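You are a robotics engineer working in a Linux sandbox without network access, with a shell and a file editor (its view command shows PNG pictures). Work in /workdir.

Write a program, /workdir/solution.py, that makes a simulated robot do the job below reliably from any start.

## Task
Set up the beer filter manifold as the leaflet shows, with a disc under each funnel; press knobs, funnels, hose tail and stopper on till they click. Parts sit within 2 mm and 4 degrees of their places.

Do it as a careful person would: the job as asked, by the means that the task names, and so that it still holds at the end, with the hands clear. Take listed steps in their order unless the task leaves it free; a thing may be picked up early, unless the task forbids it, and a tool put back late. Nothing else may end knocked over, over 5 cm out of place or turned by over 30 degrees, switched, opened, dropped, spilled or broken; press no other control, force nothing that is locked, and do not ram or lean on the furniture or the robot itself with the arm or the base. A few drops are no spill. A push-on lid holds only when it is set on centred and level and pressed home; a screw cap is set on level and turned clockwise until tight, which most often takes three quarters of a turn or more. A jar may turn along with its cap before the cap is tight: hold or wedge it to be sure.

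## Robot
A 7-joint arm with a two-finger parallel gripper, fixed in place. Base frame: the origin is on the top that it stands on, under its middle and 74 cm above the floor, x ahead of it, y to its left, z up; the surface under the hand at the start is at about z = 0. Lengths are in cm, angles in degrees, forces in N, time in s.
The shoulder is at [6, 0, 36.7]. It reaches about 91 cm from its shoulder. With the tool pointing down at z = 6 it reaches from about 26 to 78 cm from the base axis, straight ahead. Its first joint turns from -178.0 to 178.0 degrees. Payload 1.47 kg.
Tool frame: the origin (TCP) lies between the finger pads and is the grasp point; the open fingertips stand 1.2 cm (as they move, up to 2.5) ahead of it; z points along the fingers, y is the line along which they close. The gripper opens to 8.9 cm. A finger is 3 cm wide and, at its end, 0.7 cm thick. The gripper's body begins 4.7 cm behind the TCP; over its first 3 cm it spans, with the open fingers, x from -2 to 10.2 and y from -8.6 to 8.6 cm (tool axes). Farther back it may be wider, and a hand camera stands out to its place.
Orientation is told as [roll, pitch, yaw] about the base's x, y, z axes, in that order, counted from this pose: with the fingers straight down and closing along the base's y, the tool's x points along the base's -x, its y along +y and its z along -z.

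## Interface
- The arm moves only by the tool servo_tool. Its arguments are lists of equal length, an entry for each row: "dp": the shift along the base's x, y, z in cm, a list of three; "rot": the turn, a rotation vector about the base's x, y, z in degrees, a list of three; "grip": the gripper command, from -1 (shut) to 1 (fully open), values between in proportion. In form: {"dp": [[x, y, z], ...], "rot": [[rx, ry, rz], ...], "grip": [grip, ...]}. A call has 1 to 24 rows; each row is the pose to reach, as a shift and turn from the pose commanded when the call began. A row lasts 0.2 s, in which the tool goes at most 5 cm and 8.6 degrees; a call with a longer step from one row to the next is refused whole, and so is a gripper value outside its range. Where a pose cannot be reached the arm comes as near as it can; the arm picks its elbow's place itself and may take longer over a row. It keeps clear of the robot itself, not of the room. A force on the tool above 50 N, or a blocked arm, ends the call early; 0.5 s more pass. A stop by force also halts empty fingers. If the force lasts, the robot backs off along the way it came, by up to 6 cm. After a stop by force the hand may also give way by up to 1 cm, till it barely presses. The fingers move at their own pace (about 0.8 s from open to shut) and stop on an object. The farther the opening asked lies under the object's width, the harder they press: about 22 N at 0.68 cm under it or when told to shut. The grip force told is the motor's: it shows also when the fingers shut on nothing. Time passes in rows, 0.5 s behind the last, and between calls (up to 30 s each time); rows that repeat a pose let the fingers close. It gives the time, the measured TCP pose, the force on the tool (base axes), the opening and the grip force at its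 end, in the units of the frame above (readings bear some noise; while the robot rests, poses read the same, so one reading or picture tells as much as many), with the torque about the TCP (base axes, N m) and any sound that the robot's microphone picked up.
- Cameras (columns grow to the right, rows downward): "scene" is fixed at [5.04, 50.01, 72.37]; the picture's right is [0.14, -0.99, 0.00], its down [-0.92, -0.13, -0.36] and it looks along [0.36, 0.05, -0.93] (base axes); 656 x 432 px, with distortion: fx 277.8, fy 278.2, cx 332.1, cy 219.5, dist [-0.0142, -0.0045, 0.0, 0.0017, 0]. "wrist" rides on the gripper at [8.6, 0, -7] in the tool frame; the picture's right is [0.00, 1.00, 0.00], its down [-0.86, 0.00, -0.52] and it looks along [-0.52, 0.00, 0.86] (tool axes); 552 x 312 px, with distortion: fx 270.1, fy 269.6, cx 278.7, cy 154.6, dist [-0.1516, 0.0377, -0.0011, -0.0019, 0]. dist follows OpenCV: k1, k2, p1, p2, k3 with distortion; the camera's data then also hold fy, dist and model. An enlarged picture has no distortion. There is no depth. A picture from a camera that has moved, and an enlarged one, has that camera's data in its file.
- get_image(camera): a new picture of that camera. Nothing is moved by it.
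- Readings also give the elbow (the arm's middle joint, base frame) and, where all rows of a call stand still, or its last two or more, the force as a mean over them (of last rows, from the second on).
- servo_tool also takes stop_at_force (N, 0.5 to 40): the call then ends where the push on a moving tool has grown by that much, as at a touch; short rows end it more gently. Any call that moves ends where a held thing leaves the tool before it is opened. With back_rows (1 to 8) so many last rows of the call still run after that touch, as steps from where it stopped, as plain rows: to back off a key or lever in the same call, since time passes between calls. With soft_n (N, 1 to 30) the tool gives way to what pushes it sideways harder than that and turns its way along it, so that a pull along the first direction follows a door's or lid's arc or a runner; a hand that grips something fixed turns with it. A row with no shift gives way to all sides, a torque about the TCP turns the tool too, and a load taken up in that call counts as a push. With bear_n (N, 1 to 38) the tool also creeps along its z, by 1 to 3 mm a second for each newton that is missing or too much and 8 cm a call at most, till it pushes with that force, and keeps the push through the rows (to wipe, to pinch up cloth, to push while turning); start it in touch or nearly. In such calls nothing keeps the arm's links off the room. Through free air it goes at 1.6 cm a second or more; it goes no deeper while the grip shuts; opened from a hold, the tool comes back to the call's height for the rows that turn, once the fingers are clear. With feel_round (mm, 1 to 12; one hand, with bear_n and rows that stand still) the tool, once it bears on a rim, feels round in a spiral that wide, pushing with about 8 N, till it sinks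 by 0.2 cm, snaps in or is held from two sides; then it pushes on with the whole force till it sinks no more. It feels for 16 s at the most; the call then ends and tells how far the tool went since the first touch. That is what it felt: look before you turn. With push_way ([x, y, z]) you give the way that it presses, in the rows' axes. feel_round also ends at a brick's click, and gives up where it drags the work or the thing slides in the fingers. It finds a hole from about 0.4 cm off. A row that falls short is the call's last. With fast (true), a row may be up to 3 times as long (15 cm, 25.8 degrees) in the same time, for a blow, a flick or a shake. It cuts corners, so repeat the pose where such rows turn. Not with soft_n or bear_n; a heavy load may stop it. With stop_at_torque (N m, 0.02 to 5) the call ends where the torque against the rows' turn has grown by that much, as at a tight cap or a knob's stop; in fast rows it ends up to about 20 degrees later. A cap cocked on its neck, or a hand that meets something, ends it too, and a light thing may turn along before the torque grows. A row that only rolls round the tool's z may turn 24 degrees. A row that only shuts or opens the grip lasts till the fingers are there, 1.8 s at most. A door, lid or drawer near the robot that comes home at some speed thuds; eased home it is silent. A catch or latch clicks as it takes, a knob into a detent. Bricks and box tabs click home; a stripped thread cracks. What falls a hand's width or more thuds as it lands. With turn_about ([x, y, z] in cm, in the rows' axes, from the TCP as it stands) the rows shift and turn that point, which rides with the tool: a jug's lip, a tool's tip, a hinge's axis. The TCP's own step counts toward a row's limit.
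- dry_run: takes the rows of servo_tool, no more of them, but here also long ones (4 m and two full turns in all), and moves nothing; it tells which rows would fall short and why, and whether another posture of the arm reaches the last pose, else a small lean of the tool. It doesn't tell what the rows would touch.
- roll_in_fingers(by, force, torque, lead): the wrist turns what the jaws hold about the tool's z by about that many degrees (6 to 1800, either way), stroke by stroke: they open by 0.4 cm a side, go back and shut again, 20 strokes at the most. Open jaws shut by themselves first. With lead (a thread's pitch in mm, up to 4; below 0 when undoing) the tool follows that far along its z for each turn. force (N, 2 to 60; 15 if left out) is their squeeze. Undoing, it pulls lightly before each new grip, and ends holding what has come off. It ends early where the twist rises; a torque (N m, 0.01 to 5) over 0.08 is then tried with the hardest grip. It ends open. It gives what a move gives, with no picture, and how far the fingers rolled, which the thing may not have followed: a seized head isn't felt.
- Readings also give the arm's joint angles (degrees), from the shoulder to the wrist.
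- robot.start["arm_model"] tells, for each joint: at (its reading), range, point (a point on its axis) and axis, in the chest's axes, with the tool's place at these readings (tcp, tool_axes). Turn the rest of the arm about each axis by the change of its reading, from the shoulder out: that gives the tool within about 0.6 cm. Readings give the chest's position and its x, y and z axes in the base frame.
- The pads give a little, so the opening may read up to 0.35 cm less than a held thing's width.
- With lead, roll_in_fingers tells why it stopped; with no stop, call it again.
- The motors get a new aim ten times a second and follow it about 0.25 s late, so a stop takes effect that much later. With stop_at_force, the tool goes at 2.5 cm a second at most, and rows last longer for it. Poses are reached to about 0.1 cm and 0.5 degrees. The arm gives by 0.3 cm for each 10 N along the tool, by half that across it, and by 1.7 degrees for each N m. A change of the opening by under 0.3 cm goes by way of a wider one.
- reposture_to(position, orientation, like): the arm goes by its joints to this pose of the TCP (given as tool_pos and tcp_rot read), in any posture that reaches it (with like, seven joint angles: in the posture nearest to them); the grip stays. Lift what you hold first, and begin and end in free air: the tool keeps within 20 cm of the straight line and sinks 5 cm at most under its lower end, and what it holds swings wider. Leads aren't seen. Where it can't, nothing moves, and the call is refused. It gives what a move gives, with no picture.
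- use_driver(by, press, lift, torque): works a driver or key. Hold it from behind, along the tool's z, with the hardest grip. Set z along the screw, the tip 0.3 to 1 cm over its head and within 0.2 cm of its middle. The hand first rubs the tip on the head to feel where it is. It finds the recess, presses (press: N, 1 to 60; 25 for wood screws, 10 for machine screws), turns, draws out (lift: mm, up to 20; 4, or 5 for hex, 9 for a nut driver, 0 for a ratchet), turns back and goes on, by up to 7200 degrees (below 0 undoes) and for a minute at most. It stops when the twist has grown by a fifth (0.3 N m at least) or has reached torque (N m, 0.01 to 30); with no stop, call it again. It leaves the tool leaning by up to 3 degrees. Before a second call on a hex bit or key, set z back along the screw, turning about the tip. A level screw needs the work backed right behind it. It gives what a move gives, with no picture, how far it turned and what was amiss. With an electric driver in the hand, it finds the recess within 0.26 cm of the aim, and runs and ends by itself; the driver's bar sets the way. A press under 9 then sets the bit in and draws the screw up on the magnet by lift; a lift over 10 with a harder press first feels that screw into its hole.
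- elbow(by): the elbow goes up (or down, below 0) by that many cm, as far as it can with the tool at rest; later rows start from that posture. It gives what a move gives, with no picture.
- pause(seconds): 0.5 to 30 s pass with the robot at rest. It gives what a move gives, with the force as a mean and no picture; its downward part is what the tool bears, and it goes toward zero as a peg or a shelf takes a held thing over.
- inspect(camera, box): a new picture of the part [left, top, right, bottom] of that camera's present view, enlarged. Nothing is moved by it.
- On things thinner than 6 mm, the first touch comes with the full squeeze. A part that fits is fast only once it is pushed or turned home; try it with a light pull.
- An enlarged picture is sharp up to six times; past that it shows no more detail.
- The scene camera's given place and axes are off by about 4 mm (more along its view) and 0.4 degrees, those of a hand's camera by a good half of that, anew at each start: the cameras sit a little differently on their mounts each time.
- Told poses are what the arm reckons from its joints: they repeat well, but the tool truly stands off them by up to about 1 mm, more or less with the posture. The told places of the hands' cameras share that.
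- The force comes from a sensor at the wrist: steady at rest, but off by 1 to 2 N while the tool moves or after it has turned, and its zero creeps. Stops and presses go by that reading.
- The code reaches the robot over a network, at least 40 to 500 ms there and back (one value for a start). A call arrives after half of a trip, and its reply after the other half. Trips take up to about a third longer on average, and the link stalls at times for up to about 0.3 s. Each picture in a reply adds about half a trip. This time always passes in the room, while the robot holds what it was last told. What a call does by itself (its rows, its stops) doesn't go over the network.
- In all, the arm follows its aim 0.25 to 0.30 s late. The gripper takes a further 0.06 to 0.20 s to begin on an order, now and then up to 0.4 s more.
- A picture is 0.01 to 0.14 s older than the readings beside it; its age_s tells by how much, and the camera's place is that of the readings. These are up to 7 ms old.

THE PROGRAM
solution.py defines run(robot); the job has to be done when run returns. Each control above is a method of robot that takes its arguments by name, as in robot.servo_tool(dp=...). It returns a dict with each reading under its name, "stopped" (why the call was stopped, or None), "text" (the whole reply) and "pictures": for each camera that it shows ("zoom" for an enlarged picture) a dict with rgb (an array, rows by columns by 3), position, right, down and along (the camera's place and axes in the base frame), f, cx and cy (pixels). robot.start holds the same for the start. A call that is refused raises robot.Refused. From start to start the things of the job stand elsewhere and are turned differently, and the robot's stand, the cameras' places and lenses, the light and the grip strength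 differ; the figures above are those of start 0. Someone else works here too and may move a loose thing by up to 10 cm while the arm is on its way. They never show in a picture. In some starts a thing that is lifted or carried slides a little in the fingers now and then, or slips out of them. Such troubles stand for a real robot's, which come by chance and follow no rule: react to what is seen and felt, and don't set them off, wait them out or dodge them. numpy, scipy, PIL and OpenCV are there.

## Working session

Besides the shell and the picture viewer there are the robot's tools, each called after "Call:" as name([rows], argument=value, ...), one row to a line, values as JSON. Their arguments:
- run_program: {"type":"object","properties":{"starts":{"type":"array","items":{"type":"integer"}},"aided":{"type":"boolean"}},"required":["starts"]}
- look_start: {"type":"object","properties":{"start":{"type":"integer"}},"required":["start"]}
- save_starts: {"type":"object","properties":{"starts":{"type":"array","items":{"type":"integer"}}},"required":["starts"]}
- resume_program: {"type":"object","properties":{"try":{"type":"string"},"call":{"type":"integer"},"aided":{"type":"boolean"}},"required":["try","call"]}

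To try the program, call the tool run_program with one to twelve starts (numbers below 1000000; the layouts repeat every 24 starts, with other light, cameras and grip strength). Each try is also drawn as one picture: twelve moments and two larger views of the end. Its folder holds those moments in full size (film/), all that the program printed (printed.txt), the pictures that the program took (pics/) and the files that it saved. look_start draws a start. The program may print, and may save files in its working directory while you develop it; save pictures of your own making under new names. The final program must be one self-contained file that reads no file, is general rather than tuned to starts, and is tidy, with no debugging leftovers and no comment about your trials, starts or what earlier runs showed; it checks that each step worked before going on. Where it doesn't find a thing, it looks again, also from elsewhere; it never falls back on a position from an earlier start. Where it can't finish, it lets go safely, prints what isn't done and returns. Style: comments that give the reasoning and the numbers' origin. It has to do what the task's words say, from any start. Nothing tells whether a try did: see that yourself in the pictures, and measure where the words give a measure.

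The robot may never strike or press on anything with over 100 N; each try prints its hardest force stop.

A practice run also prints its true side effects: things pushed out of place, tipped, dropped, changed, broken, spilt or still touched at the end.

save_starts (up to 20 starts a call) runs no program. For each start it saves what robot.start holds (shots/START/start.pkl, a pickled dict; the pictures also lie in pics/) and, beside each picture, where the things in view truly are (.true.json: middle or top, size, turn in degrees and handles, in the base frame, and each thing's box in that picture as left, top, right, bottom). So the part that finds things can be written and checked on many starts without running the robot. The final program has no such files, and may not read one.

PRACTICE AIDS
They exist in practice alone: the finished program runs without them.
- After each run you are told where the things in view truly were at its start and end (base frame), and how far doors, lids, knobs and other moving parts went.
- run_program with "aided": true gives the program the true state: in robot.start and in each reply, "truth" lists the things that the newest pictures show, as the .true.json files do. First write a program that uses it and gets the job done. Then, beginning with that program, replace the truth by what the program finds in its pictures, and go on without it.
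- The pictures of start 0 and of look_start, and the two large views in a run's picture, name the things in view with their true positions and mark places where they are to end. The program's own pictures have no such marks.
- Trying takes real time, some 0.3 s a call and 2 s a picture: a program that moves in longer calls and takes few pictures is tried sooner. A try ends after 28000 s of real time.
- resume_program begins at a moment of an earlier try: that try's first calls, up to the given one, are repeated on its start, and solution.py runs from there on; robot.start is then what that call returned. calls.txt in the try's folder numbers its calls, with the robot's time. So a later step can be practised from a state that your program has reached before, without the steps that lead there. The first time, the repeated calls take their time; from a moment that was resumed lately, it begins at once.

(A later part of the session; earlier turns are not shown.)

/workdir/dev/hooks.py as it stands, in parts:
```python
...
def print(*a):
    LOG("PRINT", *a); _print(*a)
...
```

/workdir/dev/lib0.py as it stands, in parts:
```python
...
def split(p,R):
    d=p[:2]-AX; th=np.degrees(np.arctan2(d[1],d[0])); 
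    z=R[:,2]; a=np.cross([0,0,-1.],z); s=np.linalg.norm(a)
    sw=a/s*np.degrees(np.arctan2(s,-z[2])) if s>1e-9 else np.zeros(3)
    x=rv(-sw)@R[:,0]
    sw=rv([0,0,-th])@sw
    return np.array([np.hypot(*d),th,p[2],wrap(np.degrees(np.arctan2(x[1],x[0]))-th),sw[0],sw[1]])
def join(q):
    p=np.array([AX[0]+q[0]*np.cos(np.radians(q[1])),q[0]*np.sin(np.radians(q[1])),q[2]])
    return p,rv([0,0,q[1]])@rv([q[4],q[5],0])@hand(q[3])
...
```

```bash
cd /workdir && cat src/d_see.py; cat dev/hooks.py; cat dev/build.sh dev/res.sh dev/layouts.py
```

```text
# A part in plain view scores from 0.55 to 0.95. One that is half hidden scores less, and so does a look-alike,
# though a toppled part with its shadow may pass for an upright one up to 0.7.
CERTAIN, SURE, LIKELY = 0.72, 0.55, 0.38
FIXED = 1e-4  # the spread of a shift or turn that a fit is to leave alone


class Thing:
    """A loose part as last seen, and how well the pictures bore it out (0 to 1)."""

    def __init__(self, kind, pose, score):
        self.kind, self.pose, self.score = kind, pose, score
        self.middle, self.tilt = kind.middle(pose), angle(pose.axis, UP)

    def is_like(self, other, within, degrees=20):
        return np.linalg.norm(self.middle - other.middle) < within and angle(self.pose.axis, other.pose.axis) < degrees

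    def shows_in(self, view, screens):
        return view.sees((self.middle + 0.4 * UP)[None], screens)[0]

    def blocks(self, margin=0.3):
        return drums(self.pose, self.kind.bulk, margin)

    def stand(self):
        """The pedestal that a raised disc must be on."""
        return drums(self.pose, [(1.6, -self.pose.place[2], 0)], 0.1) if self.kind is DISC and self.pose.place[2] > 1 else []


def fit(views, pieces, pose, shifts, turns, reach, about=(0, 0, 0), screens=(), axes=np.eye(3)):
    """Move a rigid group of pieces from the pose till its outline lies on the views' edges.

    Shifts (cm) and turns (degrees) are how far it may be off along and round the axes;
    reach (cm) is how far edges are looked for. Returns the pose and the outline's agreement.
    """
    so_far, scale = np.zeros(6), max(view.scale(pose.apply(about)) for view in views)
    for pixels in (np.clip(reach * scale, 4, 40), np.clip(reach * scale / 3, 4, 12), 4):
        centre, group = pose.apply(about), [(shape, pose @ own) for shape, own in pieces]
        outlines = [Outline(view, group, screens) for view in views]
        searches = [EdgeSearch(outline, np.round(pixels)) for outline in outlines if len(outline.points)]
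        if not searches:
            return pose, 0.0
        rates = np.vstack([search.motion(centre, axes) for search in searches])
        change = settle(searches, rates, [*shifts, *turns], np.geomspace(pixels / 2, 1, 4), so_far)
        pose, so_far = pose.turned(axes @ change[3:], centre).shifted(axes @ change[:3]), so_far + change
    return pose, match(views, [(shape, pose @ own) for shape, own in pieces], screens)


def match(views, pieces, screens=()):
    """How well the views' edges follow the pieces' outline: near 1 for a perfect match, near 0 by chance."""
    outlines = [Outline(view, pieces, screens) for view in views]
    return sum(outline.support() for outline in outlines) / max(sum(outline.weights.sum() for outline in outlines), 10)


def colour_match(view, kind, pose):
    """1 if the part's colour fills its outline and ends there, down to 0 if it does neither."""
    view, circle = view.reduced(pose.place, 10), np.array([level(a) for a in range(0, 360, 15)])
    rings = np.array([view.pixels(pose.apply(r * circle + z * UP)) for r, z in kind.shape.section]).round().astype(np.int32)
    inside = np.zeros(view.valid.shape, np.uint8)
    for pair in zip(rings, rings[1:]):
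        cv2.fillConvexPoly(inside, cv2.convexHull(np.vstack(pair)), 1)
    outside = cv2.distanceTransform(1 - inside, cv2.DIST_L2, 3) / view.scale(pose.place)
    within = beyond = view.tint(kind.colour)
    if kind is DISC:
        # In the hand's shadow, a disc may be no lighter than what is round it. The sheen on its rest is like it, but darker.
        grey = view.rgb[..., 1]
        within, beyond = view.tint("shaded ivory"), beyond * (grey > 0.75 * cv2.mean(grey, inside)[0])
    areas = (within, inside > 0), (beyond, (outside > 0.3) & (outside < 0.9))
    share, spill = (tint[mask].sum() / max((view.valid[mask] > 0).sum(), 1) for tint, mask in areas)
    # Shadows and highlights, and the funnel's bore and collar, take up to two thirds of the outline.
    return min(1.0, share / 0.33) * (1.0 if kind.colour in ("steel", "black") else max(1 - 2 * spill, 0))


def scan(view, kind, pose, reach, screens=(), plane=np.eye(3)[:2]):
    """Slide the part in a plane, within reach of the pose, to where its outline agrees best."""
    outline = Outline(view, [(kind.shape, pose)], screens, spacing=3.0)
    if len(outline.points) < 20:
        return Thing(kind, pose, 0.0)
    total, middle = np.cumsum(outline.weights), kind.middle(pose)
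    keep = np.searchsorted(total, np.linspace(0, total[-1], 70, endpoint=False))
    steps = np.arange(-reach, reach + 0.01, min(0.22, 2.2 / view.scale(middle)))
    shifts = np.dstack(np.meshgrid(steps, steps)).reshape(-1, 2) @ plane
    moves = (view.pixels(middle + shifts) - view.pixels(middle)).astype(np.float32)
    field = sample(view.field, outline.pixels[keep].astype(np.float32) + moves[:, None])
    scores = field.reshape(len(shifts), -1) @ outline.doubled[keep].ravel() / len(keep)
    return Thing(kind, pose.shifted(shifts[scores.argmax()]), scores.max())


def guesses_near(view, kind, spot, toppled, screens=()):
    """How the part might rest within 2.8 cm of the spot: upright, or else in any other way."""
    view = view.reduced(spot, 10)
    if toppled:
        return [scan(view, kind, kind.resting(spot, tilt, heading), 2.8, screens)
                for tilt in kind.tilts[1:] for heading in range(0, 360, 360 if tilt == 180 else 15)]
    # One picture can't tell a part on the table from one that stands a little higher on the same line of sight.
    guess = scan(view, kind, kind.resting(spot, 0).shifted(UP * kind.rises[0]), 2.8, screens)
    sight = guess.middle - view.camera.place
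    return [Thing(kind, guess.pose.shifted(sight * (rise - kind.rises[0]) / sight[2]), guess.score) for rise in kind.rises]


def refine(views, guess, blocks, reach=0.4):
    """The guess, fitted to those of the views that show it among the blocks, and scored by outline and colour."""
    kind, screens = guess.kind, screens_near(blocks, guess.middle)
    views = [view for view in views if guess.shows_in(view, screens)]
    if not views:
        return Thing(kind, guess.pose, 0.0)
    lean = 1.0 if guess.tilt < 4 or guess.tilt > 176 else 12.0
    pose, score = fit(views, [(kind.shape, Pose())], guess.pose, [0.7] * 3, [lean] * 3, reach, kind.shape.middle, screens)
    return Thing(kind, pose, score * np.mean([colour_match(view, kind, pose) for view in views]))


def grounded(thing, eye, within):
    """The part set straight and moved along the line of sight to a height at which it can rest, if one is that near."""
    kind, pose, sight = thing.kind, thing.pose, thing.middle - eye
    if thing.tilt < 3.5:
        pose = Pose(thing.middle - kind.shape.middle)
    drop = min((rise - kind.lowest(pose) for rise in (kind.rises if thing.tilt < 3.5 else [0])), key=abs)
    return Thing(kind, pose.shifted(sight * drop / min(sight[2], -1)) if abs(drop) < within else pose, thing.score)


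def best_of(views, guesses, tries, blocks):
    """The most promising guesses that differ from each other, refined."""
    chosen = []
    for guess in sorted(guesses, key=lambda g: -g.score):
        rivals = [other for other in chosen if guess.is_like(other, 2, 181)]
        if len(rivals) < 5 and not any(guess.is_like(other, 0.6, 10) for other in rivals):
            chosen.append(guess)
        if len(chosen) == tries:
            break
    things = sorted((refine(views, guess, blocks) for guess in chosen), key=lambda thing: -thing.score)
    # The guesses for a lying part are 15 degrees apart, which is more than one fit makes up for.
    for thing, swerve in itertools.product([thing for thing in things if 20 < thing.tilt < 160][:3], (-7, 7)):
        view = max(views, key=lambda view: view.margin(thing.middle)).reduced(thing.middle, 10)
        pose = thing.pose.turned(swerve * UP, thing.middle)
        things.append(refine(views, scan(view, thing.kind, pose, 0.8, screens_near(blocks, thing.middle)), blocks))
    return things


def balance(rig, views):
    """Take the camera's colour cast from the ring round the robot, which is mostly bare grey table."""
    ring = np.array([SHOULDER + r * level(a) for r in range(22, 50, 2) for a in range(-90, 91, 2)])
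    colours = np.vstack([sample(view.rgb, view.pixels(ring[view.shows(ring)])) for view in views])
    rig.cast = np.median(colours / colours.mean(1, keepdims=True), 0).astype(np.float32)


def calibrate(rig, views, pieces, pose):
    """Fit the camera's mounting, the manifold and the joints' zeros together, to views of the manifold from several sides.

    A joint that is off by a third of a degree shifts the hand by more than a seat's chamfer, and differently in each posture.
    """
    so_far, spreads = np.zeros(16), [0.3] * 6 + [1, 1, 2] + [0.15] * 7
    for reach in (16, 12, 8, 5, 4, 4):
        outlines = [Outline(view, [(shape, pose @ own) for shape, own in pieces]) for view in views]
        searches = {outline.view: EdgeSearch(outline, reach) for outline in outlines if len(outline.points)}
        rates = np.vstack([np.column_stack([-search.motion(view.camera.place, view.camera.axes), search.motion(pose.place)[:, [0, 1, 5]],
                                            *(-search.motion(point)[:, 3:] @ way for point, way in view.hinges)])
                           for view, search in searches.items()])
        change = settle(searches.values(), rates, spreads, np.geomspace(reach / 2, 1, 4), so_far)
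        rig.error, rig.zeros, so_far = rig.error @ Pose(change[:3], turn(change[3:6])), rig.zeros + change[9:], so_far + change
        pose = pose.turned(UP * change[8], pose.place).shifted([*change[6:8], 0])
        for view in views:
            for (point, way), degrees in zip(view.hinges, change[9:]):
                view.told = view.told.turned(way * degrees, point)
    return pose


class Chart:
    """Pictures laid out as a map of the table, for things at a given height."""

    CELL = 0.4
    GRID = np.dstack(np.meshgrid(np.arange(-24, 90, CELL), np.arange(-90, 90, CELL), [0.0], indexing="ij"))

    def __init__(self, views):
        self.views = views

    def layer(self, image_of, z):
        total, count = np.zeros((2, *self.GRID.shape[:2]), np.float32)
        for view in self.views:
            pixels = view.pixels(self.GRID + UP * z)
            shown = sample(view.valid, pixels) > 200
            total += sample(image_of(view), pixels) * shown
            count += shown
        return total / np.maximum(count, 0.5)

    def colour(self, name, z, blur=0.4):
        return cv2.GaussianBlur(self.layer(lambda view: view.tint(name), z), (0, 0), blur / self.CELL)

    def lightness(self, z):
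        """As a logarithm, so that a step in it is the same in light and shade; about 0 on the table."""
        grey = np.log(self.layer(lambda view: view.rgb[..., 1], z) + 1)
        return np.clip(grey - np.median(grey[grey > 0]), -0.7, 0.7) * (grey > 0)

    def best_pose(self, marks, headings):
        """The level pose that best lays marks (a layer, points, a weight) on their layers, and its score."""
        rows, columns = self.GRID.shape[:2]
        marks = [(np.pad(layer * weight / len(points), 200), points) for layer, points, weight in marks]
        best = (-9.0, None)
        for heading in headings:
            axes, total = turn([0, 0, heading]), np.zeros((rows, columns), np.float32)
            for layer, points in marks:
                for i, j in np.round(np.array(points) @ axes[:2, :2].T / self.CELL).astype(int) + 200:
                    total += layer[i:i + rows, j:j + columns]
            if total.max() > best[0]:
                best = total.max(), Pose(self.GRID.reshape(-1, 3)[total.argmax()], axes)
        return best[1], best[0]

    def covered(self, blocks, z, room=0.0):
        mask = np.zeros(self.GRID.shape[:2], bool)
        for block in blocks:
            span = np.linalg.norm(block.half) + block.margin + room
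            part = tuple(slice(*np.maximum((block.pose.place[i] + [-span, span] - self.GRID[0, 0, i]) / self.CELL, 0).astype(int))
                         for i in (0, 1))
            mask[part] |= block.distance(self.GRID[part] + UP * z) < room
        return mask


def grid(xs, ys):
    return list(itertools.product(xs, ys))


def find_table(chart):
    """A box round the table's top, which measures 85 by 130 cm and lies square to the robot, from its long edges."""
    grey, x, y = chart.lightness(0), 42.5, 65
    ends, sides = (cv2.dilate(np.minimum(np.abs(cv2.blur(np.gradient(grey, axis=axis), size)), 0.1), np.ones((3, 3), np.uint8))
                   for axis, size in ((0, (15, 1)), (1, (1, 15))))
    marks = [(ends, grid([-x, x], np.linspace(-y, y, 30)), 1.0), (sides, grid(np.linspace(-x, x, 20), [-y, y]), 1.0)]
    return box(chart.best_pose(marks, [0])[0], (-x, -y, -30), (x, y, 30), 0)


def find_leaflet(chart, table):
    """The leaflet's frame: on the table at the middle of its lower edge, with x toward its back.

    It faces the robot from the table's far half, and its border is some 1.7 times as light as what is round it.
    """
    far_half, along = chart.covered([table], 0) & (chart.GRID[..., 0] > table.pose.place[0]), range(-20, 21, 4)
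    marks = [(chart.lightness(0.5) - 2 * ~far_half, grid([0.3], along), 2.0), (chart.lightness(0), grid([-0.8], along), -2.0)]
    for up in (4, 10, 16):
        layer, x = chart.lightness(up * np.sin(LEAFLET_SLOPE)), up * np.cos(LEAFLET_SLOPE)
        marks += [(layer, grid([x], [-20.2, 20.2]), 1.0), (layer, grid([x], [-22, 22]), -1.0)]
    pose, score = chart.best_pose(marks, np.arange(-30, 30, 1.5))
    return pose if score > 2 else None


def slid(views, pieces, guess, about=(0, 0, 0), screens=()):
    """The level pose within 1.8 cm and 9 degrees of the guess at which the pieces' outline agrees best, and how well."""
    centre, steps = guess.apply(about), np.arange(-1.8, 1.81, 0.2)
    outlines = [Outline(view.reduced(centre, 10), [(shape, guess @ own) for shape, own in pieces], screens) for view in views]
    shifts, results = np.array([(x, y, 0) for x, y in grid(steps, steps)]), []
    for degrees in np.arange(-9, 9.1, 0.75):
        pose, total = guess.turned(degrees * UP, centre), np.zeros(len(shifts))
        for outline in outlines:
            pixels = outline.view.pixels(pose.apply(guess.local(outline.points)) + shifts[:, None])
            total += (sample(outline.view.field, pixels) * outline.doubled).sum(2) @ outline.weights
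        results.append((pose.shifted(shifts[total.argmax()]), total.max()))
    return max(results, key=lambda pair: pair[1])


def find_manifold(chart, pieces):
    """Guesses come from its two blue end plates and its red port; the outlines of its fittings settle which one holds."""
    blue = chart.colour("blue", 4.5)
    marks = [(blue, grid([-18.1, 18.1], range(-4, 5, 2)), 1.0), (blue, grid([-20.5, 20.5], [-3, 0, 3]), -0.5),
             (chart.colour("red", 6.2, 0.6), [(15.5, 0)], 0.7)]
    guesses = sorted((chart.best_pose(marks, sector) for sector in np.arange(0, 360, 2.0).reshape(12, -1)), key=lambda pair: -pair[1])
< truncated lines 262-282 >
....field * clear[..., None], (0, 0), blur), axis=2)


def find_parts(chart, kind, count, table, known, racks, near=None, doubted=()):
    """Up to that many parts of the kind that are clear of the known blocks, anywhere on the table or near a point.

    Racks are those of the blocks that a part may stand in. Doubted things are those that a closer look did not bear out; their like ranks lower.
    """
    z = kind.shape.middle[2] + np.mean(kind.rises) / 2
    # Steel is as grey as the table, so only its curved edges give it away.
    signs = 4 * chart.layer(curved_edges, z + 1) if kind is HEAD else chart.colour(kind.colour, z)
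    signs *= chart.covered([table], 0, -1) & ~chart.covered(set(known) - set(racks), min(z, 1.5), 0.8 if kind is HEAD else 0)
    if near is not None:
        signs *= np.linalg.norm(chart.GRID[..., :2] - near[:2], axis=2) < 16
    found, things = [], []
    # The last rounds are for a part that most of the views don't show.
    for least, toppled in itertools.product((0.4, 0.17), (False, True)):
        guesses, taken = [], known + [block for thing in found if thing.score > CERTAIN for block in thing.blocks(0) + thing.stand()]
        points = chart.GRID[(signs > least) & ~chart.covered(taken[len(known):], z, 2)]
        squares = np.round(points / 4) * 4
        for spot in np.unique(squares, axis=0):
            here, screens = (squares == spot).all(1), screens_near(taken, spot)
            shown = {view: view.sees(points[here] + UP * z, screens).mean() for view in chart.views if view.margin(spot) > 0}
            for view in sorted(filter(shown.get, shown), key=lambda view: -view.margin(spot) - 400 * shown[view])[:2 - toppled]:
                guesses += guesses_near(view, kind, spot, toppled, screens)
        guesses = [guess for guess in guesses if guess.score > 0.2 and is_free(guess, taken)]
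        for thing in best_of(chart.views, guesses, (10 + 4 * count) * (1 + 2 * toppled), taken):
            # The table's own edge, and the floor beyond it, lend their lines to anything near them.
            doubts = sum(thing.is_like(other, 1.2) for other in doubted) + (table.distance(thing.middle) > -7)
            things.append(grounded(Thing(kind, thing.pose, thing.score * 0.75 ** doubts), thing.middle + 40 * UP, 0.6))
        found = []
        for thing in sorted(things, key=lambda thing: -thing.score):
            if thing.score > LIKELY and len(found) < count and is_free(thing, known + [b for f in found for b in f.blocks(0) + f.stand()]):
                found.append(thing)
        if len(found) == count and found[-1].score > SURE and (toppled or near is None):
            break
    return found


def is_free(thing, blocks):
    """Does the part rest on or near the table, without its body cutting deeply into any of the blocks?"""
    # A stem may stand in a rack's hole, but not in another part.
    body, whole = (clearances(placed(thing.kind.balls(least), [thing.pose]), blocks)[0] for least in (1.0, 0.0))
    gaps = np.where([block.is_round for block in blocks], whole, body) + [block.margin for block in blocks]
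    core = np.array([thing.pose.apply(UP * thing.kind.grips[0][2]), thing.middle + min(0.4, thing.kind.shape.height / 4) * UP])
    return -1 < thing.kind.lowest(thing.pose) and (gaps > -0.6).all() and all(block.distance(core).min() > -block.margin for block in blocks)


# ---------------------------------------------------------------- development hooks (not part of the final file)
import time as _time, traceback as _tb, pickle as _pk, os as _os
_log = open("log.txt", "w"); _T0 = _time.time(); _S = {"t": 0, "n": 0}; _print = print
def LOG(*a):
    _log.write("[%4.0f %4.0fs #%d] " % (_time.time() - _T0, _S["t"], _S["n"]) + " ".join(str(np.round(x, 2).tolist()) if isinstance(x, (np.ndarray, float, np.floating)) else str(x) for x in a) + "\n"); _log.flush()
def print(*a):
    LOG("PRINT", *a); _print(*a)
def _wrap(cls, name):
    def deco(f):
        old = getattr(cls, name)
        setattr(cls, name, lambda self, *a, **k: f(old, self, *a, **k))
    return deco
_VIEWS = []
def _mark(view, pieces, name, screens=()):
    im = np.ascontiguousarray(np.clip(view.picture["rgb"][..., ::-1] * 1.3, 0, 255).astype(np.uint8))
    for p in Outline(view, pieces, screens).pixels: cv2.circle(im, tuple((p * 16).astype(int).tolist()), 14, (0, 255, 0), -1, cv2.LINE_AA, 4)
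    cv2.imwrite("m%03d_%s.jpg" % (_S["n"], name.replace(" ", "")), im)
@_wrap(Arm, "note")
def _(old, self, r):
    _S["t"] = r.get("t", _S["t"]); _S["n"] += _S.get("on", 0); _S["on"] = 1
    heard = re.findall(r"heard:.*", r["text"])
    if heard and heard != ["heard: snap"]: LOG("   ", heard)
    if r.get("stopped") and "as much as was asked" not in r["stopped"]: LOG("    STOPPED", r["stopped"], r.get("tool_pos"), r.get("contact_force"), r.get("finger_gap"))
    if "would fall short" in r["text"]: LOG("    DRY", r["text"][:400])
    _S["truth"] = r.get("truth") or _S.get("truth")
    if "contact_force" in r: self.force = np.array(r["contact_force"])
    return old(self, r)
@_wrap(Arm, "enlarged")
def _(old, self, c):
    v = old(self, c); _VIEWS[:] = [v]
    with open("poses.pkl", "ab") as f: _pk.dump((_S["n"], self.told.place, self.told.axes, self.joints, self.gap, {k: x for k, x in v.picture.items() if k != "rgb"}), f)
    return v
@_wrap(Bench, "survey")
def _(old, self):
    LOG("survey"); old(self)
    LOG("  manifold", self.manifold.place, bearing(self.manifold.axes[:, 0]), "rig", self.arm.rig.error.place, turn_vector(self.arm.rig.error.axes), "zeros", self.arm.rig.zeros, "match", _S.get("match"))
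    LOG("  found", " ".join("%s%s:%.2f%s" % (t.kind.name[-4:], t.pose.place.round(1).tolist(), t.score, "t%d" % t.tilt if t.tilt > 3 else "") for t in self.loose))
@_wrap(Bench, "look_round")
def _(old, self, p):
    before = list(self.loose); old(self, p)
    LOG("look_round", p, "gone", [(t.kind.name, t.middle.round(1).tolist()) for t in before if t not in self.loose], "new", [(t.kind.name, t.middle.round(1).tolist(), round(t.tilt), round(t.score, 2)) for t in self.loose if t not in before])
@_wrap(Bench, "close_look")
def _(old, self, t):
    r = old(self, t)
    LOG("  look", *(["none"] if r is None else [r.score, "d", r.middle - t.middle, "tilt", r.tilt, "low", r.kind.lowest(r.pose), "along%", _S["along"]]))
    _mark(_VIEWS[0], [(t.kind.shape, (r or t).pose)], "look" + t.kind.name[-4:]); return r
@_wrap(Bench, "locate")
def _(old, self, st, v):
    a = self.manifold; r = old(self, st, v); held = [(self.arm.load.kind.shape, self.arm.held())] if self.arm.load else []
    LOG("  seat", r, match([v], st.pieces(self.manifold), held), "d", (self.manifold.place - a.place)[:2]); _mark(v, st.pieces(self.manifold), "seat", held); return r
@_wrap(Job, "plan")
def _(old, self, t):
    r = old(self, t); g = r.grasp; tip = g.tool.apply([0, 0, fingertip(g.width)])
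    LOG("PLAN", t.kind.name, t.pose.place, "t%d" % t.tilt, "->", r.station.name if r.station else r.goal.place, "a%.0f w%.1f" % (angle(g.tool.axis, -UP) * np.sign(g.tool.axis[0]), g.width), "tip", tip[[0, 2]], "gaps", r.pick.gap, r.place.gap); return r
@_wrap(Job, "take")
def _(old, self, trip):
    e = self.arm.tool.place - trip.pick.tool.place; old(self, trip); LOG("  took err", e, "gap", self.arm.gap, "F", self.arm.force)
@_wrap(Job, "measure_load")
def _(old, self):
    k, a = self.arm.load.kind, self.arm.held(); old(self); b = self.arm.held(); ax = self.arm.tool.axes
    LOG("  load", match([_VIEWS[0].reduced(a.place, 40)], [(k.shape, b)]), "d", (k.middle(b) - k.middle(a)) @ ax, "turn", swing(a.axis, b.axis) @ ax); _mark(_VIEWS[0], [(k.shape, b)], "load" + k.name[-4:])
@_wrap(Job, "insert")
def _(old, self, seat, *a, **k):
    r = old(self, seat, *a, **k); LOG("  insert", r, (self.arm.held().place - seat.place) @ self.arm.tool.axes, "F", self.arm.force @ self.arm.tool.axes, self.arm.sounds); return r
@_wrap(Job, "press")
def _(old, self, *a):
    r = old(self, *a); LOG("  PRESSED", self.arm.sounds); return r
@_wrap(Bench, "on_station")
def _(old, self, st, layer, views):
    t, ok = old(self, st, layer, views); kind, mid, v = t.kind, t.kind.middle(st.seat(self.manifold, layer)), views[0]
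    what = "check" if _tb.extract_stack()[-3].name != "is_ready" else "free" if layer == st.filled else "below"
    LOG("  " + what, kind.name, ok, t.score, "dz", t.middle[2] - mid[2], "off", apart(v.at_height(v.pixels(t.middle), mid[2]), mid), "tilt", t.tilt, "views", len(views))
    if what != "free": _mark(v, [(kind.shape, t.pose)], what + kind.name[-4:], st.pieces(self.manifold)[:layer + 1])
    return t, ok
@_wrap(Job, "square_up")
def _(old, self, *a):
    r = old(self, *a); LOG("  SQUARED"); return r
@_wrap(Arm, "feel_round")
def _(old, self, f):
    a = self.held().place; old(self, f); LOG("  FEEL", (self.held().place - a) @ self.tool.axes)
@_wrap(Arm, "run")
def _(old, self, control, *a, **k):
    t = self.tool; r = old(self, control, *a, **k)
    if control == "pause" and np.linalg.norm(t.place - self.tool.place) > 0.3: LOG("    settled", self.tool.place - t.place)
    return r
@_wrap(Bench, "is_unmoved")
def _(old, self, st):
    r = old(self, st); pieces = [p for o in self.stations if apart(o.spot, st.spot) < 12 for p in o.pieces(self.manifold)]; held = self.arm.load_pieces()
    off = [match(_VIEWS, [(s, p.shifted(d * level(a))) for s, p in pieces], held) for d in (0.3, 1, 3) for a in (0, 90, 180, 270)]
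    LOG("  unmoved", r, match(_VIEWS, pieces, held), "if moved", np.array(off).reshape(3, 4).max(1)); return r
@_wrap(Bench, "realign")
def _(old, self, st):
    a = self.manifold; old(self, st); b = self.manifold
    if a is not b: LOG("  realigned", match(_VIEWS, [(s, b @ p) for s, p in self.pieces()], self.arm.load_pieces()), "d", (b.apply(st) - a.apply(st))[:2], wrap(bearing(b.axes[:, 0]) - bearing(a.axes[:, 0])))
@_wrap(Job, "shove")
def _(old, self, shift):
    a = self.bench.manifold; r = old(self, shift); b = self.bench.manifold; LOG("SHOVE", r, shift, "moved", b.place - a.place, wrap(bearing(b.axes[:, 0]) - bearing(a.axes[:, 0]))); return r
@_wrap(Planner, "carry")
def _(old, self, lane, goal, joints, blocks):
    t, n = _S["t"], _S["n"]; r = old(self, lane, goal, joints, blocks)
    LOG("  carry", r, "len", np.linalg.norm(np.diff(lane, axis=0), axis=1).sum(), "of", apart(lane[0], lane[-1]), "s", _S["t"] - t, "calls", _S["n"] - n, "dj", np.abs(self.arm.joints - joints).max()); return r
_calibrate = calibrate
def calibrate(rig, views, pieces, pose):
    r = _calibrate(rig, views, pieces, pose); _S["match"] = round(float(match(views[:6], [(s, r @ o) for s, o in pieces])), 2); return r
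_grounded = grounded
def grounded(thing, eye, within):
    r = _grounded(thing, eye, within); ray = thing.middle - eye; _S["along"] = 100 * ((thing.middle - r.middle) @ ray) / (ray @ ray); return r
def _consts():
    g = globals(); c = {n: v for n, v in g.items() if isinstance(v, (Kind, Shape, Block)) or (isinstance(v, type) and v.__module__ == __name__)}
    c.update({"shape" + k.name: k.shape for k in KINDS}); c.update({"stand%d" % i: b for i, b in enumerate(ROBOT_STAND)}); return c
def _dump(job):
    ids = {id(v): n for n, v in _consts().items()}; ids[id(job.arm.robot)] = "robot"
    class P(_pk.Pickler):
        def persistent_id(self, o): return ids.get(id(o))
        def reducer_override(self, o): return (object.__new__, (type(o),), o.__dict__) if type(o).__module__ == __name__ and not isinstance(o, type) else NotImplemented
    with open("state%03d.pkl" % _S["n"], "wb") as f: P(f).dump(job)
def _restore(robot, path):
    c = _consts(); c["robot"] = robot
    class U(_pk.Unpickler):
        def persistent_load(self, n): return c[n]
    job = U(open(path, "rb")).load(); d = job.arm.__dict__
    if "told" not in d: d.update(told=d.pop("tool"), command=d.pop("aim"), offset=Pose()); job.arm.rig.zeros = np.zeros(7)
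    _S["n"], _S["on"] = int(path[-7:-4]), 0; job.arm.note(robot.start); return job
@_wrap(Job, "step")
def _(old, self, *a):
    _dump(self); return old(self, *a)
_run = run
def run(robot):
    if "wrist" not in robot.start["pictures"]: robot.start["pictures"]["wrist"] = robot.get_image(camera="wrist")["pictures"]["wrist"]
    try: globals().get("experiment", _run)(robot)
    except Exception: LOG(_tb.format_exc()); raise
    LOG("END")
def TRUTH(arm, near):
    arm.note(arm.robot.get_image(camera="scene")); t = min(_S["truth"], key=lambda t: apart(t["centre"], near)); return t["name"], t["centre"], t.get("tilt"), t.get("yaw")
#!/bin/bash
# usage: build.sh [final]
cd /workdir; python - "$@" <<'PY'
import glob,sys
parts=[open(f).read().strip('\n') for f in sorted(glob.glob('src/*.py'))]
s='\n\n\n'.join(parts)+'\n'
if 'final' not in sys.argv: s+=open('dev/hooks.py').read()
for extra in sys.argv[1:]:
    if extra.endswith('.py'): s+=open(extra).read()
open('solution.py','w').write(s); compile(s,'solution.py','exec'); print(len(s.splitlines()),'lines')
PY
#!/bin/bash
# usage: res.sh runs/NNN_startK/stateNNN.pkl [steps]  -> builds a solution that goes on from that state
cat > /workdir/dev/xr.py <<PY
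def experiment(robot):
    job = _restore(robot, "/workdir/$1"); steps = ${2:-999}; _step = Job.step
    def step(self, kind):
        nonlocal steps
        if steps == 0: raise KeyboardInterrupt
        steps -= 1; _step(self, kind)
    Job.step = step; _line = job.arm.line; first = [1]
    def line(*a, **k):
        del job.arm.line; return True
    job.arm.line = line
    try: job.work()
    except Setback as s: print("Stopped", s)
    except KeyboardInterrupt: pass
    job.finish()
PY
/workdir/dev/build.sh dev/xr.py
"""offline Job for each layout, from a recorded sweep (cached)"""
exec(open('/workdir/dev/sweeps.py').read())
import time,warnings; warnings.simplefilter('ignore')
RUN={int(r.split('start')[1])%24:r for r in sorted(glob.glob('/workdir/runs/03[678]_start*'))}
class FakeRobot:
    start=pickle.load(open('/workdir/shots/0/start.pkl','rb'))
def job_for(layout,fresh=False):
    job=Job(FakeRobot()); b=job.bench; f='/workdir/dev/cache/L%d.pkl'%layout; os.makedirs('/workdir/dev/cache',exist_ok=True)
    if fresh or not os.path.exists(f):
        rig,V=sweep_views(RUN[layout]); job.arm.rig=rig; b.sweep=lambda:V; b.views_of=lambda *a,**k:[]; b.survey(); del b.sweep,b.views_of
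        blk=lambda x:(x.pose.place,x.pose.axes,x.half,x.margin,x.is_round)
        pickle.dump(((b.manifold.place,b.manifold.axes),blk(b.table),[blk(x) for x in b.fixtures+b.racks],[(KINDS.index(t.kind),t.pose.place,t.pose.axes,t.score) for t in b.loose]),open(f,'wb'))
    m,t,fx,ls=pickle.load(open(f,'rb')); mk=lambda x:Block(Pose(x[0],x[1]),*x[2:])
    b.manifold,b.table,b.fixtures=Pose(*m),mk(t),[mk(x) for x in fx]; b.loose=[Thing(KINDS[k],Pose(p,a),s) for k,p,a,s in ls]; job.lost=False; b.home=b.manifold
    return job
def lean_of(g): return round(angle(g.tool.axis,-UP)*np.sign(g.tool.axis[0]))
```

```bash
cd /workdir && sed -n 244,253p src/f_plan.py; sed -n 258,285p src/d_see.py; ls runs | tail -12; grep -n -i -A14 "PLAN disc" runs/055_start104/log.txt | cut -c1-200 | head -110
```

```text
        length = np.cumsum([0, *np.linalg.norm(np.diff(lane, axis=0), axis=1)])
        shares = np.linspace(0, 1, int(max(length[-1] / 1.9, abs(joints - arm.joints)[3:].max() / 5)) + 2)
        points = np.array([np.interp(shares * length[-1], length, column) for column in lane.T]).T
        # The hand is turned as on the joints' straight way, so that the wrist stays within its stops.
        seeds = arm.joints + np.outer(shares, joints - arm.joints)
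        places, axes = self.kinematics.forward(seeds)[:2]
        swerves = wrap(bearing((points - SHOULDER).T) - bearing((places - SHOULDER).T))
        flat, heights = [Pose(*both) for both in zip(points, turn(np.outer(swerves, UP)) @ axes)], np.arange(7.0, 45)
        clear = self.spare_room([pose.shifted(z * UP) for pose in flat for z in heights], (arm.aim, goal), blocks).reshape(len(flat), -1) >= 0
        needed = [arm.aim.place[2], *heights[clear.argmax(1)][1:-1], goal.place[2]]
    blue = chart.colour("blue", 4.5)
    marks = [(blue, grid([-18.1, 18.1], range(-4, 5, 2)), 1.0), (blue, grid([-20.5, 20.5], [-3, 0, 3]), -0.5),
             (chart.colour("red", 6.2, 0.6), [(15.5, 0)], 0.7)]
    guesses = sorted((chart.best_pose(marks, sector) for sector in np.arange(0, 360, 2.0).reshape(12, -1)), key=lambda pair: -pair[1])
    return max((slid(chart.views, pieces, pose) for pose, _ in guesses[:4]), key=lambda pair: pair[1])[0]


def find_racks(chart, known):
    """Blocks for the two white racks, as far as they show."""
    blocks = []
    for half, top in RACKS:
        layer, along = chart.colour("pale", top) * ~chart.covered(known + blocks, top - 1), np.linspace(0.6 - half, half - 0.6, 8)
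        marks = [(layer, grid(along, [-1.4, 1.4]), 1.0), (layer, grid(along[::2], [-2.6, 2.6]), -0.5),
                 (layer, grid([-half - 0.7, half + 0.7], [-1, 1]), -0.3)]
        pose, score = chart.best_pose(marks, np.arange(0, 180, 2.0))
        if score > 0.35:
            blocks += [box(pose, (-half, -1.95, 0), (half, 1.95, top), 0.25), box(pose, (-half, -3.2, 0), (half, 3.2, 0.5), 0.1)]
    return blocks


def curved_edges(view):
    """The density of edges, less those that run in one direction, over about a head's width."""
    blur, strength = 1.5 * view.f / view.camera.place[2], np.linalg.norm(view.field, axis=2)
    clear = strength > 0.6
    return cv2.GaussianBlur(strength * clear, (0, 0), blur) - np.linalg.norm(cv2.GaussianBlur(view.field * clear[..., None], (0, 0), blur), axis=2)


def find_parts(chart, kind, count, table, known, racks, near=None, doubted=()):
055_start102
055_start103
055_start104
055_start105
055_start106
055_start107
056_start107
057_start107
058_start107
059_start102
059_start107
060_start107
101:[ 425  506s #358] PLAN disc [34.71, -25.53, 1.8] t0 -> left socket a0 w4.0 tip [0.0, -0.9] gaps 0.3 4.65
102-[ 429  514s #362]   seat True 0.76 d [0.05, -0.03]
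103-[ 429  514s #362]   free disc False 0.0 dz 0.07 off 0.13 tilt 0.21 views 1
104-[ 429  514s #362]   below filter head True 0.76 dz -0.02 off 0.01 tilt 0.26 views 1
105-[ 432  519s #366]   look 0.96 d [0.14, 0.01, 0.0] tilt 0.0 low 1.8 along% 0.23
106-[ 434  523s #369]   look 0.93 d [0.01, 0.03, 0.0] tilt 0.0 low 1.8 along% 0.71
107-[ 438  531s #373]   took err [-0.02, -0.02, 0.0] gap 3.93 F [0.4, 0.1, 0.2]
108-[ 443  537s #375]   carry True len 25.88 of 19.63 s 5.6 calls 2 dj 15.72
109-[ 443  537s #376]   unmoved True 0.66 if moved [0.38, 0.1, 0.01]
110-[ 444  537s #377]   load 0.78 d [-0.0, 0.02, 0.0] turn [0.57, -0.07, -0.0]
111-[ 471  560s #384]   FEEL [0.12, -0.28, -0.0]
112-[ 473  562s #385]   insert False [0.08, -0.26, -1.44] F [-0.1, -0.43, -0.9] []
113-[ 476  565s #387]   carry True len 3.57 of 3.57 s 2.0 calls 1 dj 12.84
114-[ 477  565s #389]   realigned 0.68 d [-0.11, -0.09] 0.2
115-[ 478  565s #389]   seat True 0.77 d [0.04, 0.05]
--
132:[ 576  660s #442] PLAN disc [34.69, -33.51, 1.8] t0 -> middle socket a0 w4.0 tip [0.0, -0.9] gaps 0.3 4.12
133-[ 580  667s #446]   seat True 0.75 d [0.02, 0.09]
134-[ 580  667s #446]   free disc False 0.0 dz 0.09 off 0.12 tilt 0.31 views 1
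135-[ 580  667s #446]   below filter head True 0.75 dz -0.0 off 0.01 tilt 0.17 views 1
136-[ 583  673s #450]   look 0.98 d [0.2, 0.0, 0.0] tilt 0.0 low 1.8 along% 0.25
137-[ 586  678s #453]   look 0.96 d [0.0, -0.02, 0.0] tilt 0.0 low 1.8 along% 0.34
138-[ 591  688s #460]   took err [-0.01, 0.05, 0.02] gap 3.87 F [0.0, -0.2, -0.4]
139-[ 597  696s #463]   carry True len 42.75 of 36.2 s 8.4 calls 3 dj 22.9
140-[ 598  696s #464]   unmoved True 0.56 if moved [0.41, 0.16, -0.04]
141-[ 599  696s #465]   load 0.69 d [-0.0, 0.04, -0.09] turn [-0.23, 1.46, 0.0]
142-[ 627  719s #470]   FEEL [-0.15, -0.05, 0.03]
143-[ 628  720s #471]   insert False [-0.22, 0.01, -1.53] F [0.03, 0.42, -0.6] []
144-[ 631  723s #473]   carry True len 3.35 of 3.34 s 1.7 calls 1 dj 20.02
145-[ 633  723s #475]   realigned 0.67 d [-0.07, -0.11] -0.26
146-[ 633  723s #475]   seat True 0.73 d [0.02, 0.02]
--
155:[ 707  792s #517] PLAN disc [34.68, -41.47, 1.8] t0 -> right socket a0 w4.0 tip [0.0, -0.9] gaps 0.3 4.1
156-[ 711  799s #521]   seat True 0.79 d [0.03, 0.11]
157-[ 711  799s #521]   free disc False 0.0 dz 0.08 off 0.12 tilt 0.14 views 1
158-[ 712  799s #521]   below filter head True 0.79 dz -0.01 off 0.01 tilt 0.21 views 1
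159-[ 715  806s #526]   look 0.98 d [0.18, -0.09, 0.0] tilt 0.0 low 1.8 along% -0.02
160-[ 718  811s #529]   look 0.95 d [0.02, -0.03, 0.0] tilt 0.0 low 1.8 along% 0.08
161-[ 724  819s #533]   took err [-0.01, -0.01, 0.03] gap 3.93 F [0.3, 0.2, 0.3]
162-[ 733  830s #536]   carry True len 60.69 of 53.46 s 10.4 calls 3 dj 29.31
163-[ 734  830s #537]   unmoved True 0.68 if moved [0.46, 0.2, 0.06]
164-[ 735  830s #538]   load 0.73 d [-0.0, 0.02, 0.01] turn [-0.36, -0.3, 0.0]
165-[ 770  853s #545]   FEEL [0.28, -0.49, 0.05]
166-[ 772  854s #546]   insert False [0.31, -0.48, -1.42] F [-0.76, -0.26, -1.0] []
167-[ 775  857s #548]   carry True len 3.8 of 3.8 s 1.8 calls 1 dj 26.6
168-[ 777  857s #550]   seat True 0.82 d [0.03, -0.05]
169-[ 777  857s #550]   free disc False 0.0 dz 0.54 off 0.34 tilt 14.71 views 1
--
189:[ 893  965s #607] PLAN disc [4.64, -38.0, 0.02] t0 -> right socket a0 w4.0 tip [0.0, 0.15] gaps 12.65 4.63
190-[ 897  968s #611]   seat True 0.88 d [-0.08, 0.07]
191-[ 897  968s #611]   free disc False 0.0 dz 0.08 off 0.12 tilt 0.43 views 1
192-[ 897  968s #611]   below filter head True 0.88 dz -0.01 off 0.01 tilt 0.33 views 1
193-[ 901  976s #617]   look 0.97 d [-0.02, 0.05, -0.02] tilt 0.0 low 0.0 along% 0.63
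194-[ 904  980s #620]   look 0.92 d [0.02, -0.02, 0.0] tilt 0.0 low 0.0 along% 0.63
195-[ 910  990s #627]   took err [-0.03, -0.12, 0.02] gap 3.96 F [0.4, 0.0, -0.2]
196-[ 918 1001s #630]   carry True len 72.66 of 62.71 s 11.7 calls 3 dj 46.0
197-[ 919 1001s #631]   unmoved True 0.59 if moved [0.49, 0.07, -0.01]
198-[ 920 1001s #632]   load 0.75 d [-0.0, 0.03, 0.01] turn [0.35, 2.41, -0.0]
199-[ 925 1009s #638]   insert True [-0.01, -0.06, -0.38] F [-0.03, 0.51, -0.6] []
200-[ 942 1027s #653]     STOPPED stopped in row 1: the held thing left the tool; the commanded pose is now the measured one [43.42, 11.27, 13.42] [0.1, -1.6, 0.9] 4.44
201-[ 959 1050s #669]   SQUARED
202-[ 959 1050s #670]   check disc True 0.99 dz -0.06 off 0.07 tilt 0.14 views 1
203-[ 960 1050s #670] PLAN funnel [28.97, 45.39, 0.0] t0 -> left socket a0 w5.6 tip [0.0, 4.3] gaps 4.3 5.59
```

```bash
cd /workdir && python - <<'E'
import glob,re
for r in sorted(glob.glob('runs/05[2-5]_start*')):
    try: L=open(r+'/log.txt').read().splitlines()
    except: continue
    out=[];cur=None;dz=0
    for l in L:
        if 'PLAN' in l:
            cur=re.search(r'tip \[(.*?), (.*?)\]',l).group(2) if 'PLAN disc' in l else None
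            a=re.search(r' (a-?\d+) ',l).group(1)
        elif cur and ' load ' in l: dz=re.search(r'd \[(.*?)\]',l).group(1).split(',')[2]
        elif cur and 'insert' in l:
            m=re.search(r'insert (\w+) \[(.*?)\] F \[(.*?)\]',l); out.append('%s tip%s dz%s:%s z%s F%s'%(a,cur,dz,m.group(1)[0],m.group(2).split(',')[2],m.group(3).split(',')[2]))
    print(r[5:],' | '.join(out))
E
sed -n 112,131p runs/055_start104/log.txt | cut -c1-200; sed -n 380,392p runs/055_start104/calls.txt | cut -c1-250
```

```text
052_start36 a0 tip-0.9 dz -0.03:T z -1.33 F -0.68 | a0 tip-0.9 dz 0.01:T z -1.32 F -0.69 | a0 tip-0.9 dz -0.03:T z -1.37 F -0.11
052_start37 a0 tip-0.9 dz -0.05:T z -1.36 F -0.39 | a0 tip-0.9 dz -0.04:T z -1.37 F -0.5 | a0 tip-0.9 dz 0.08:T z -1.2 F -0.8
052_start38 a0 tip-0.9 dz 0.05:T z -1.25 F -0.3 | a0 tip-0.9 dz -0.02:T z -1.33 F -0.79 | a0 tip-0.9 dz 0.12:T z -1.19 F -0.7
052_start39 a0 tip-0.9 dz 0.1:T z -1.19 F -0.9 | a0 tip-0.9 dz -0.06:T z -1.36 F -0.79 | a0 tip-0.9 dz 0.05:T z -1.24 F -1.0
052_start43 a0 tip-0.9 dz -0.03:T z -1.37 F -0.9 | a0 tip-0.9 dz 0.05:T z -1.29 F -0.31 | a6 tip-0.84 dz 0.02:T z -1.3 F -1.2
052_start44 a0 tip-0.9 dz 0.08:T z -1.3 F -0.19 | a0 tip-0.9 dz -0.07:T z -1.48 F -0.9 | a0 tip-0.9 dz -0.04:T z -1.41 F -0.6
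053_start45 a0 tip-0.9 dz 0.48:T z -0.83 F -0.7 | a0 tip-0.9 dz -0.13:T z -1.45 F -0.5 | a0 tip-0.9 dz 0.03:T z -1.29 F -0.89
053_start47 a0 tip-0.9 dz -0.09:T z -1.34 F -1.09 | a0 tip-0.9 dz 0.01:T z -1.24 F -0.3 | a0 tip-0.9 dz -0.1:T z -1.37 F -1.0
053_start64 a0 tip-0.9 dz 0.01:T z -1.32 F -0.4 | a0 tip-0.9 dz -0.1:T z -1.41 F -0.69 | a0 tip-0.9 dz -0.03:T z -1.35 F -0.21
053_start65 a0 tip-0.9 dz -0.06:T z -1.32 F -0.79 | a0 tip-0.9 dz -0.05:T z -1.31 F -0.2 | a0 tip-0.9 dz -0.03:T z -1.3 F -0.39
053_start66 a0 tip-0.9 dz 0.04:T z -1.24 F -0.5 | a0 tip-0.9 dz -0.06:T z -1.4 F -0.69 | a6 tip-0.86 dz -0.02:T z -1.25 F -0.69
053_start70 a0 tip-0.9 dz 0.0:T z -1.29 F -0.7 | a0 tip-0.9 dz -0.04:T z -1.4 F -0.7 | a-6 tip-0.91 dz -0.02:T z -1.32 F -0.75
054_start100 a0 tip-0.9 dz 0.01:T z -1.29 F -0.7 | a0 tip-0.9 dz 0.08:T z -1.25 F -0.71 | a0 tip-0.9 dz 0.04:T z -1.25 F -1.01
054_start101 a0 tip-0.9 dz -0.05:T z -1.33 F -0.3 | a0 tip-0.9 dz -0.11:T z -1.39 F -0.69 | a0 tip-0.9 dz 0.03:T z -1.25 F -0.7
054_start96 a-6 tip-0.84 dz -0.02:T z -1.35 F -0.47 | a0 tip-0.9 dz 0.02:T z -1.26 F -0.7 | a0 tip-0.9 dz -0.02:T z -1.32 F -0.49
054_start97 a0 tip-0.9 dz -0.02:T z -1.32 F -0.5 | a0 tip-0.9 dz -0.0:T z -1.3 F 0.3 | a0 tip-0.9 dz -0.02:T z -1.34 F -1.0
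054_start98 a0 tip-0.9 dz 0.01:T z -1.29 F -0.3 | a0 tip-0.9 dz -0.0:T z -1.31 F -0.29 | a0 tip-0.9 dz -0.06:T z -1.37 F -0.81
054_start99 a0 tip-0.9 dz -0.03:T z -1.37 F -0.6 | a0 tip-0.9 dz -0.02:T z -1.35 F -0.89 | a0 tip-0.9 dz -0.0:T z -1.34 F -0.59
055_start102 a0 tip-0.9 dz 0.02:T z -1.28 F -0.89 | a0 tip-0.9 dz 0.09:T z -1.2 F -0.8 | a6 tip-0.84 dz 0.1:T z -1.23 F -0.63
055_start103 a0 tip-0.9 dz -0.03:T z -1.34 F -0.3 | a0 tip-0.9 dz -0.08:T z -1.39 F -0.7 | a-6 tip-0.84 dz -0.03:T z -1.32 F -0.38
055_start104 a0 tip-0.9 dz 0.0:F z -1.44 F -0.9 | a0 tip-0.9 dz 0.03:F z -1.4 F -0.61 | a0 tip-0.9 dz -0.0:T z -1.38 F -1.31 | a0 tip-0.9 dz -0.09:F z -1.53 F -0.6 | a0 tip-0.9 dz -0.01:T z -1.45 F -0.87 | a0 tip-0.9 dz 0.01:F z -1.42 F -1.0 | a0 tip-0.9 dz -0.0:F z -1.43 F -1.49 | a0 tip-0.9 dz 0.0:F z -1.44 F -0.5 | a0 tip0.15 dz 0.01:T z -0.38 F -0.6
055_start105 a0 tip-0.9 dz -0.07:T z -1.38 F -0.2 | a0 tip-0.9 dz 0.06:T z -1.22 F -0.7 | a0 tip-0.9 dz -0.16:T z -1.5 F -0.32
055_start106 a0 tip-0.9 dz -0.03:T z -1.35 F -0.7 | a0 tip-0.9 dz -0.08:T z -1.44 F -0.7 | a0 tip-0.9 dz -0.11:T z -1.46 F -0.39
055_start107 
[ 473  562s #385]   insert False [0.08, -0.26, -1.44] F [-0.1, -0.43, -0.9] []
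[ 476  565s #387]   carry True len 3.57 of 3.57 s 2.0 calls 1 dj 12.84
[ 477  565s #389]   realigned 0.68 d [-0.11, -0.09] 0.2
[ 478  565s #389]   seat True 0.77 d [0.04, 0.05]
[ 478  565s #389]   free disc False 0.0 dz 0.06 off 0.12 tilt 0.18 views 1
[ 478  565s #389]   below filter head True 0.78 dz -0.03 off 0.01 tilt 0.28 views 1
[ 480  568s #391]   carry True len 3.46 of 3.46 s 3.3 calls 2 dj 15.02
[ 481  568s #392]   load 0.8 d [-0.0, 0.0, 0.03] turn [0.02, -0.28, -0.0]
[ 508  592s #399]   FEEL [0.24, -0.22, 0.03]
[ 509  593s #400]   insert False [0.19, -0.19, -1.4] F [0.15, -0.68, -0.61] []
[ 512  596s #402]   carry True len 3.7 of 3.7 s 1.7 calls 1 dj 12.05
[ 513  596s #404]   seat True 0.75 d [0.05, 0.04]
[ 513  596s #404]   free disc False 0.0 dz 0.1 off 0.12 tilt 0.02 views 1
[ 513  596s #404]   below filter head True 0.75 dz 0.0 off 0.01 tilt 0.3 views 1
[ 515  599s #406]   carry True len 3.52 of 3.52 s 3.2 calls 2 dj 14.22
[ 516  599s #407]   load 0.81 d [-0.0, 0.0, -0.0] turn [0.05, -0.02, 0.0]
[ 544  621s #412]   FEEL [-0.18, -0.94, 0.02]
[ 546  622s #413]   insert True [-0.11, -0.99, -1.38] F [-1.5, -0.09, -1.31] []
[ 570  660s #441]   SQUARED
[ 571  660s #442]   check disc True 0.92 dz -0.01 off 0.08 tilt 0.16 views 1
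380 540.6 s servo_tool
381 541.4 s servo_tool
382 542.2 s servo_tool
383 543.5 s servo_tool
384 560.5 s servo_tool
385 561.6 s servo_tool
386 563.0 s servo_tool
387 565.0 s servo_tool
388 565.0 s inspect
389 565.2 s inspect
390 567.5 s servo_tool
391 568.3 s servo_tool
392 568.4 s inspect
```

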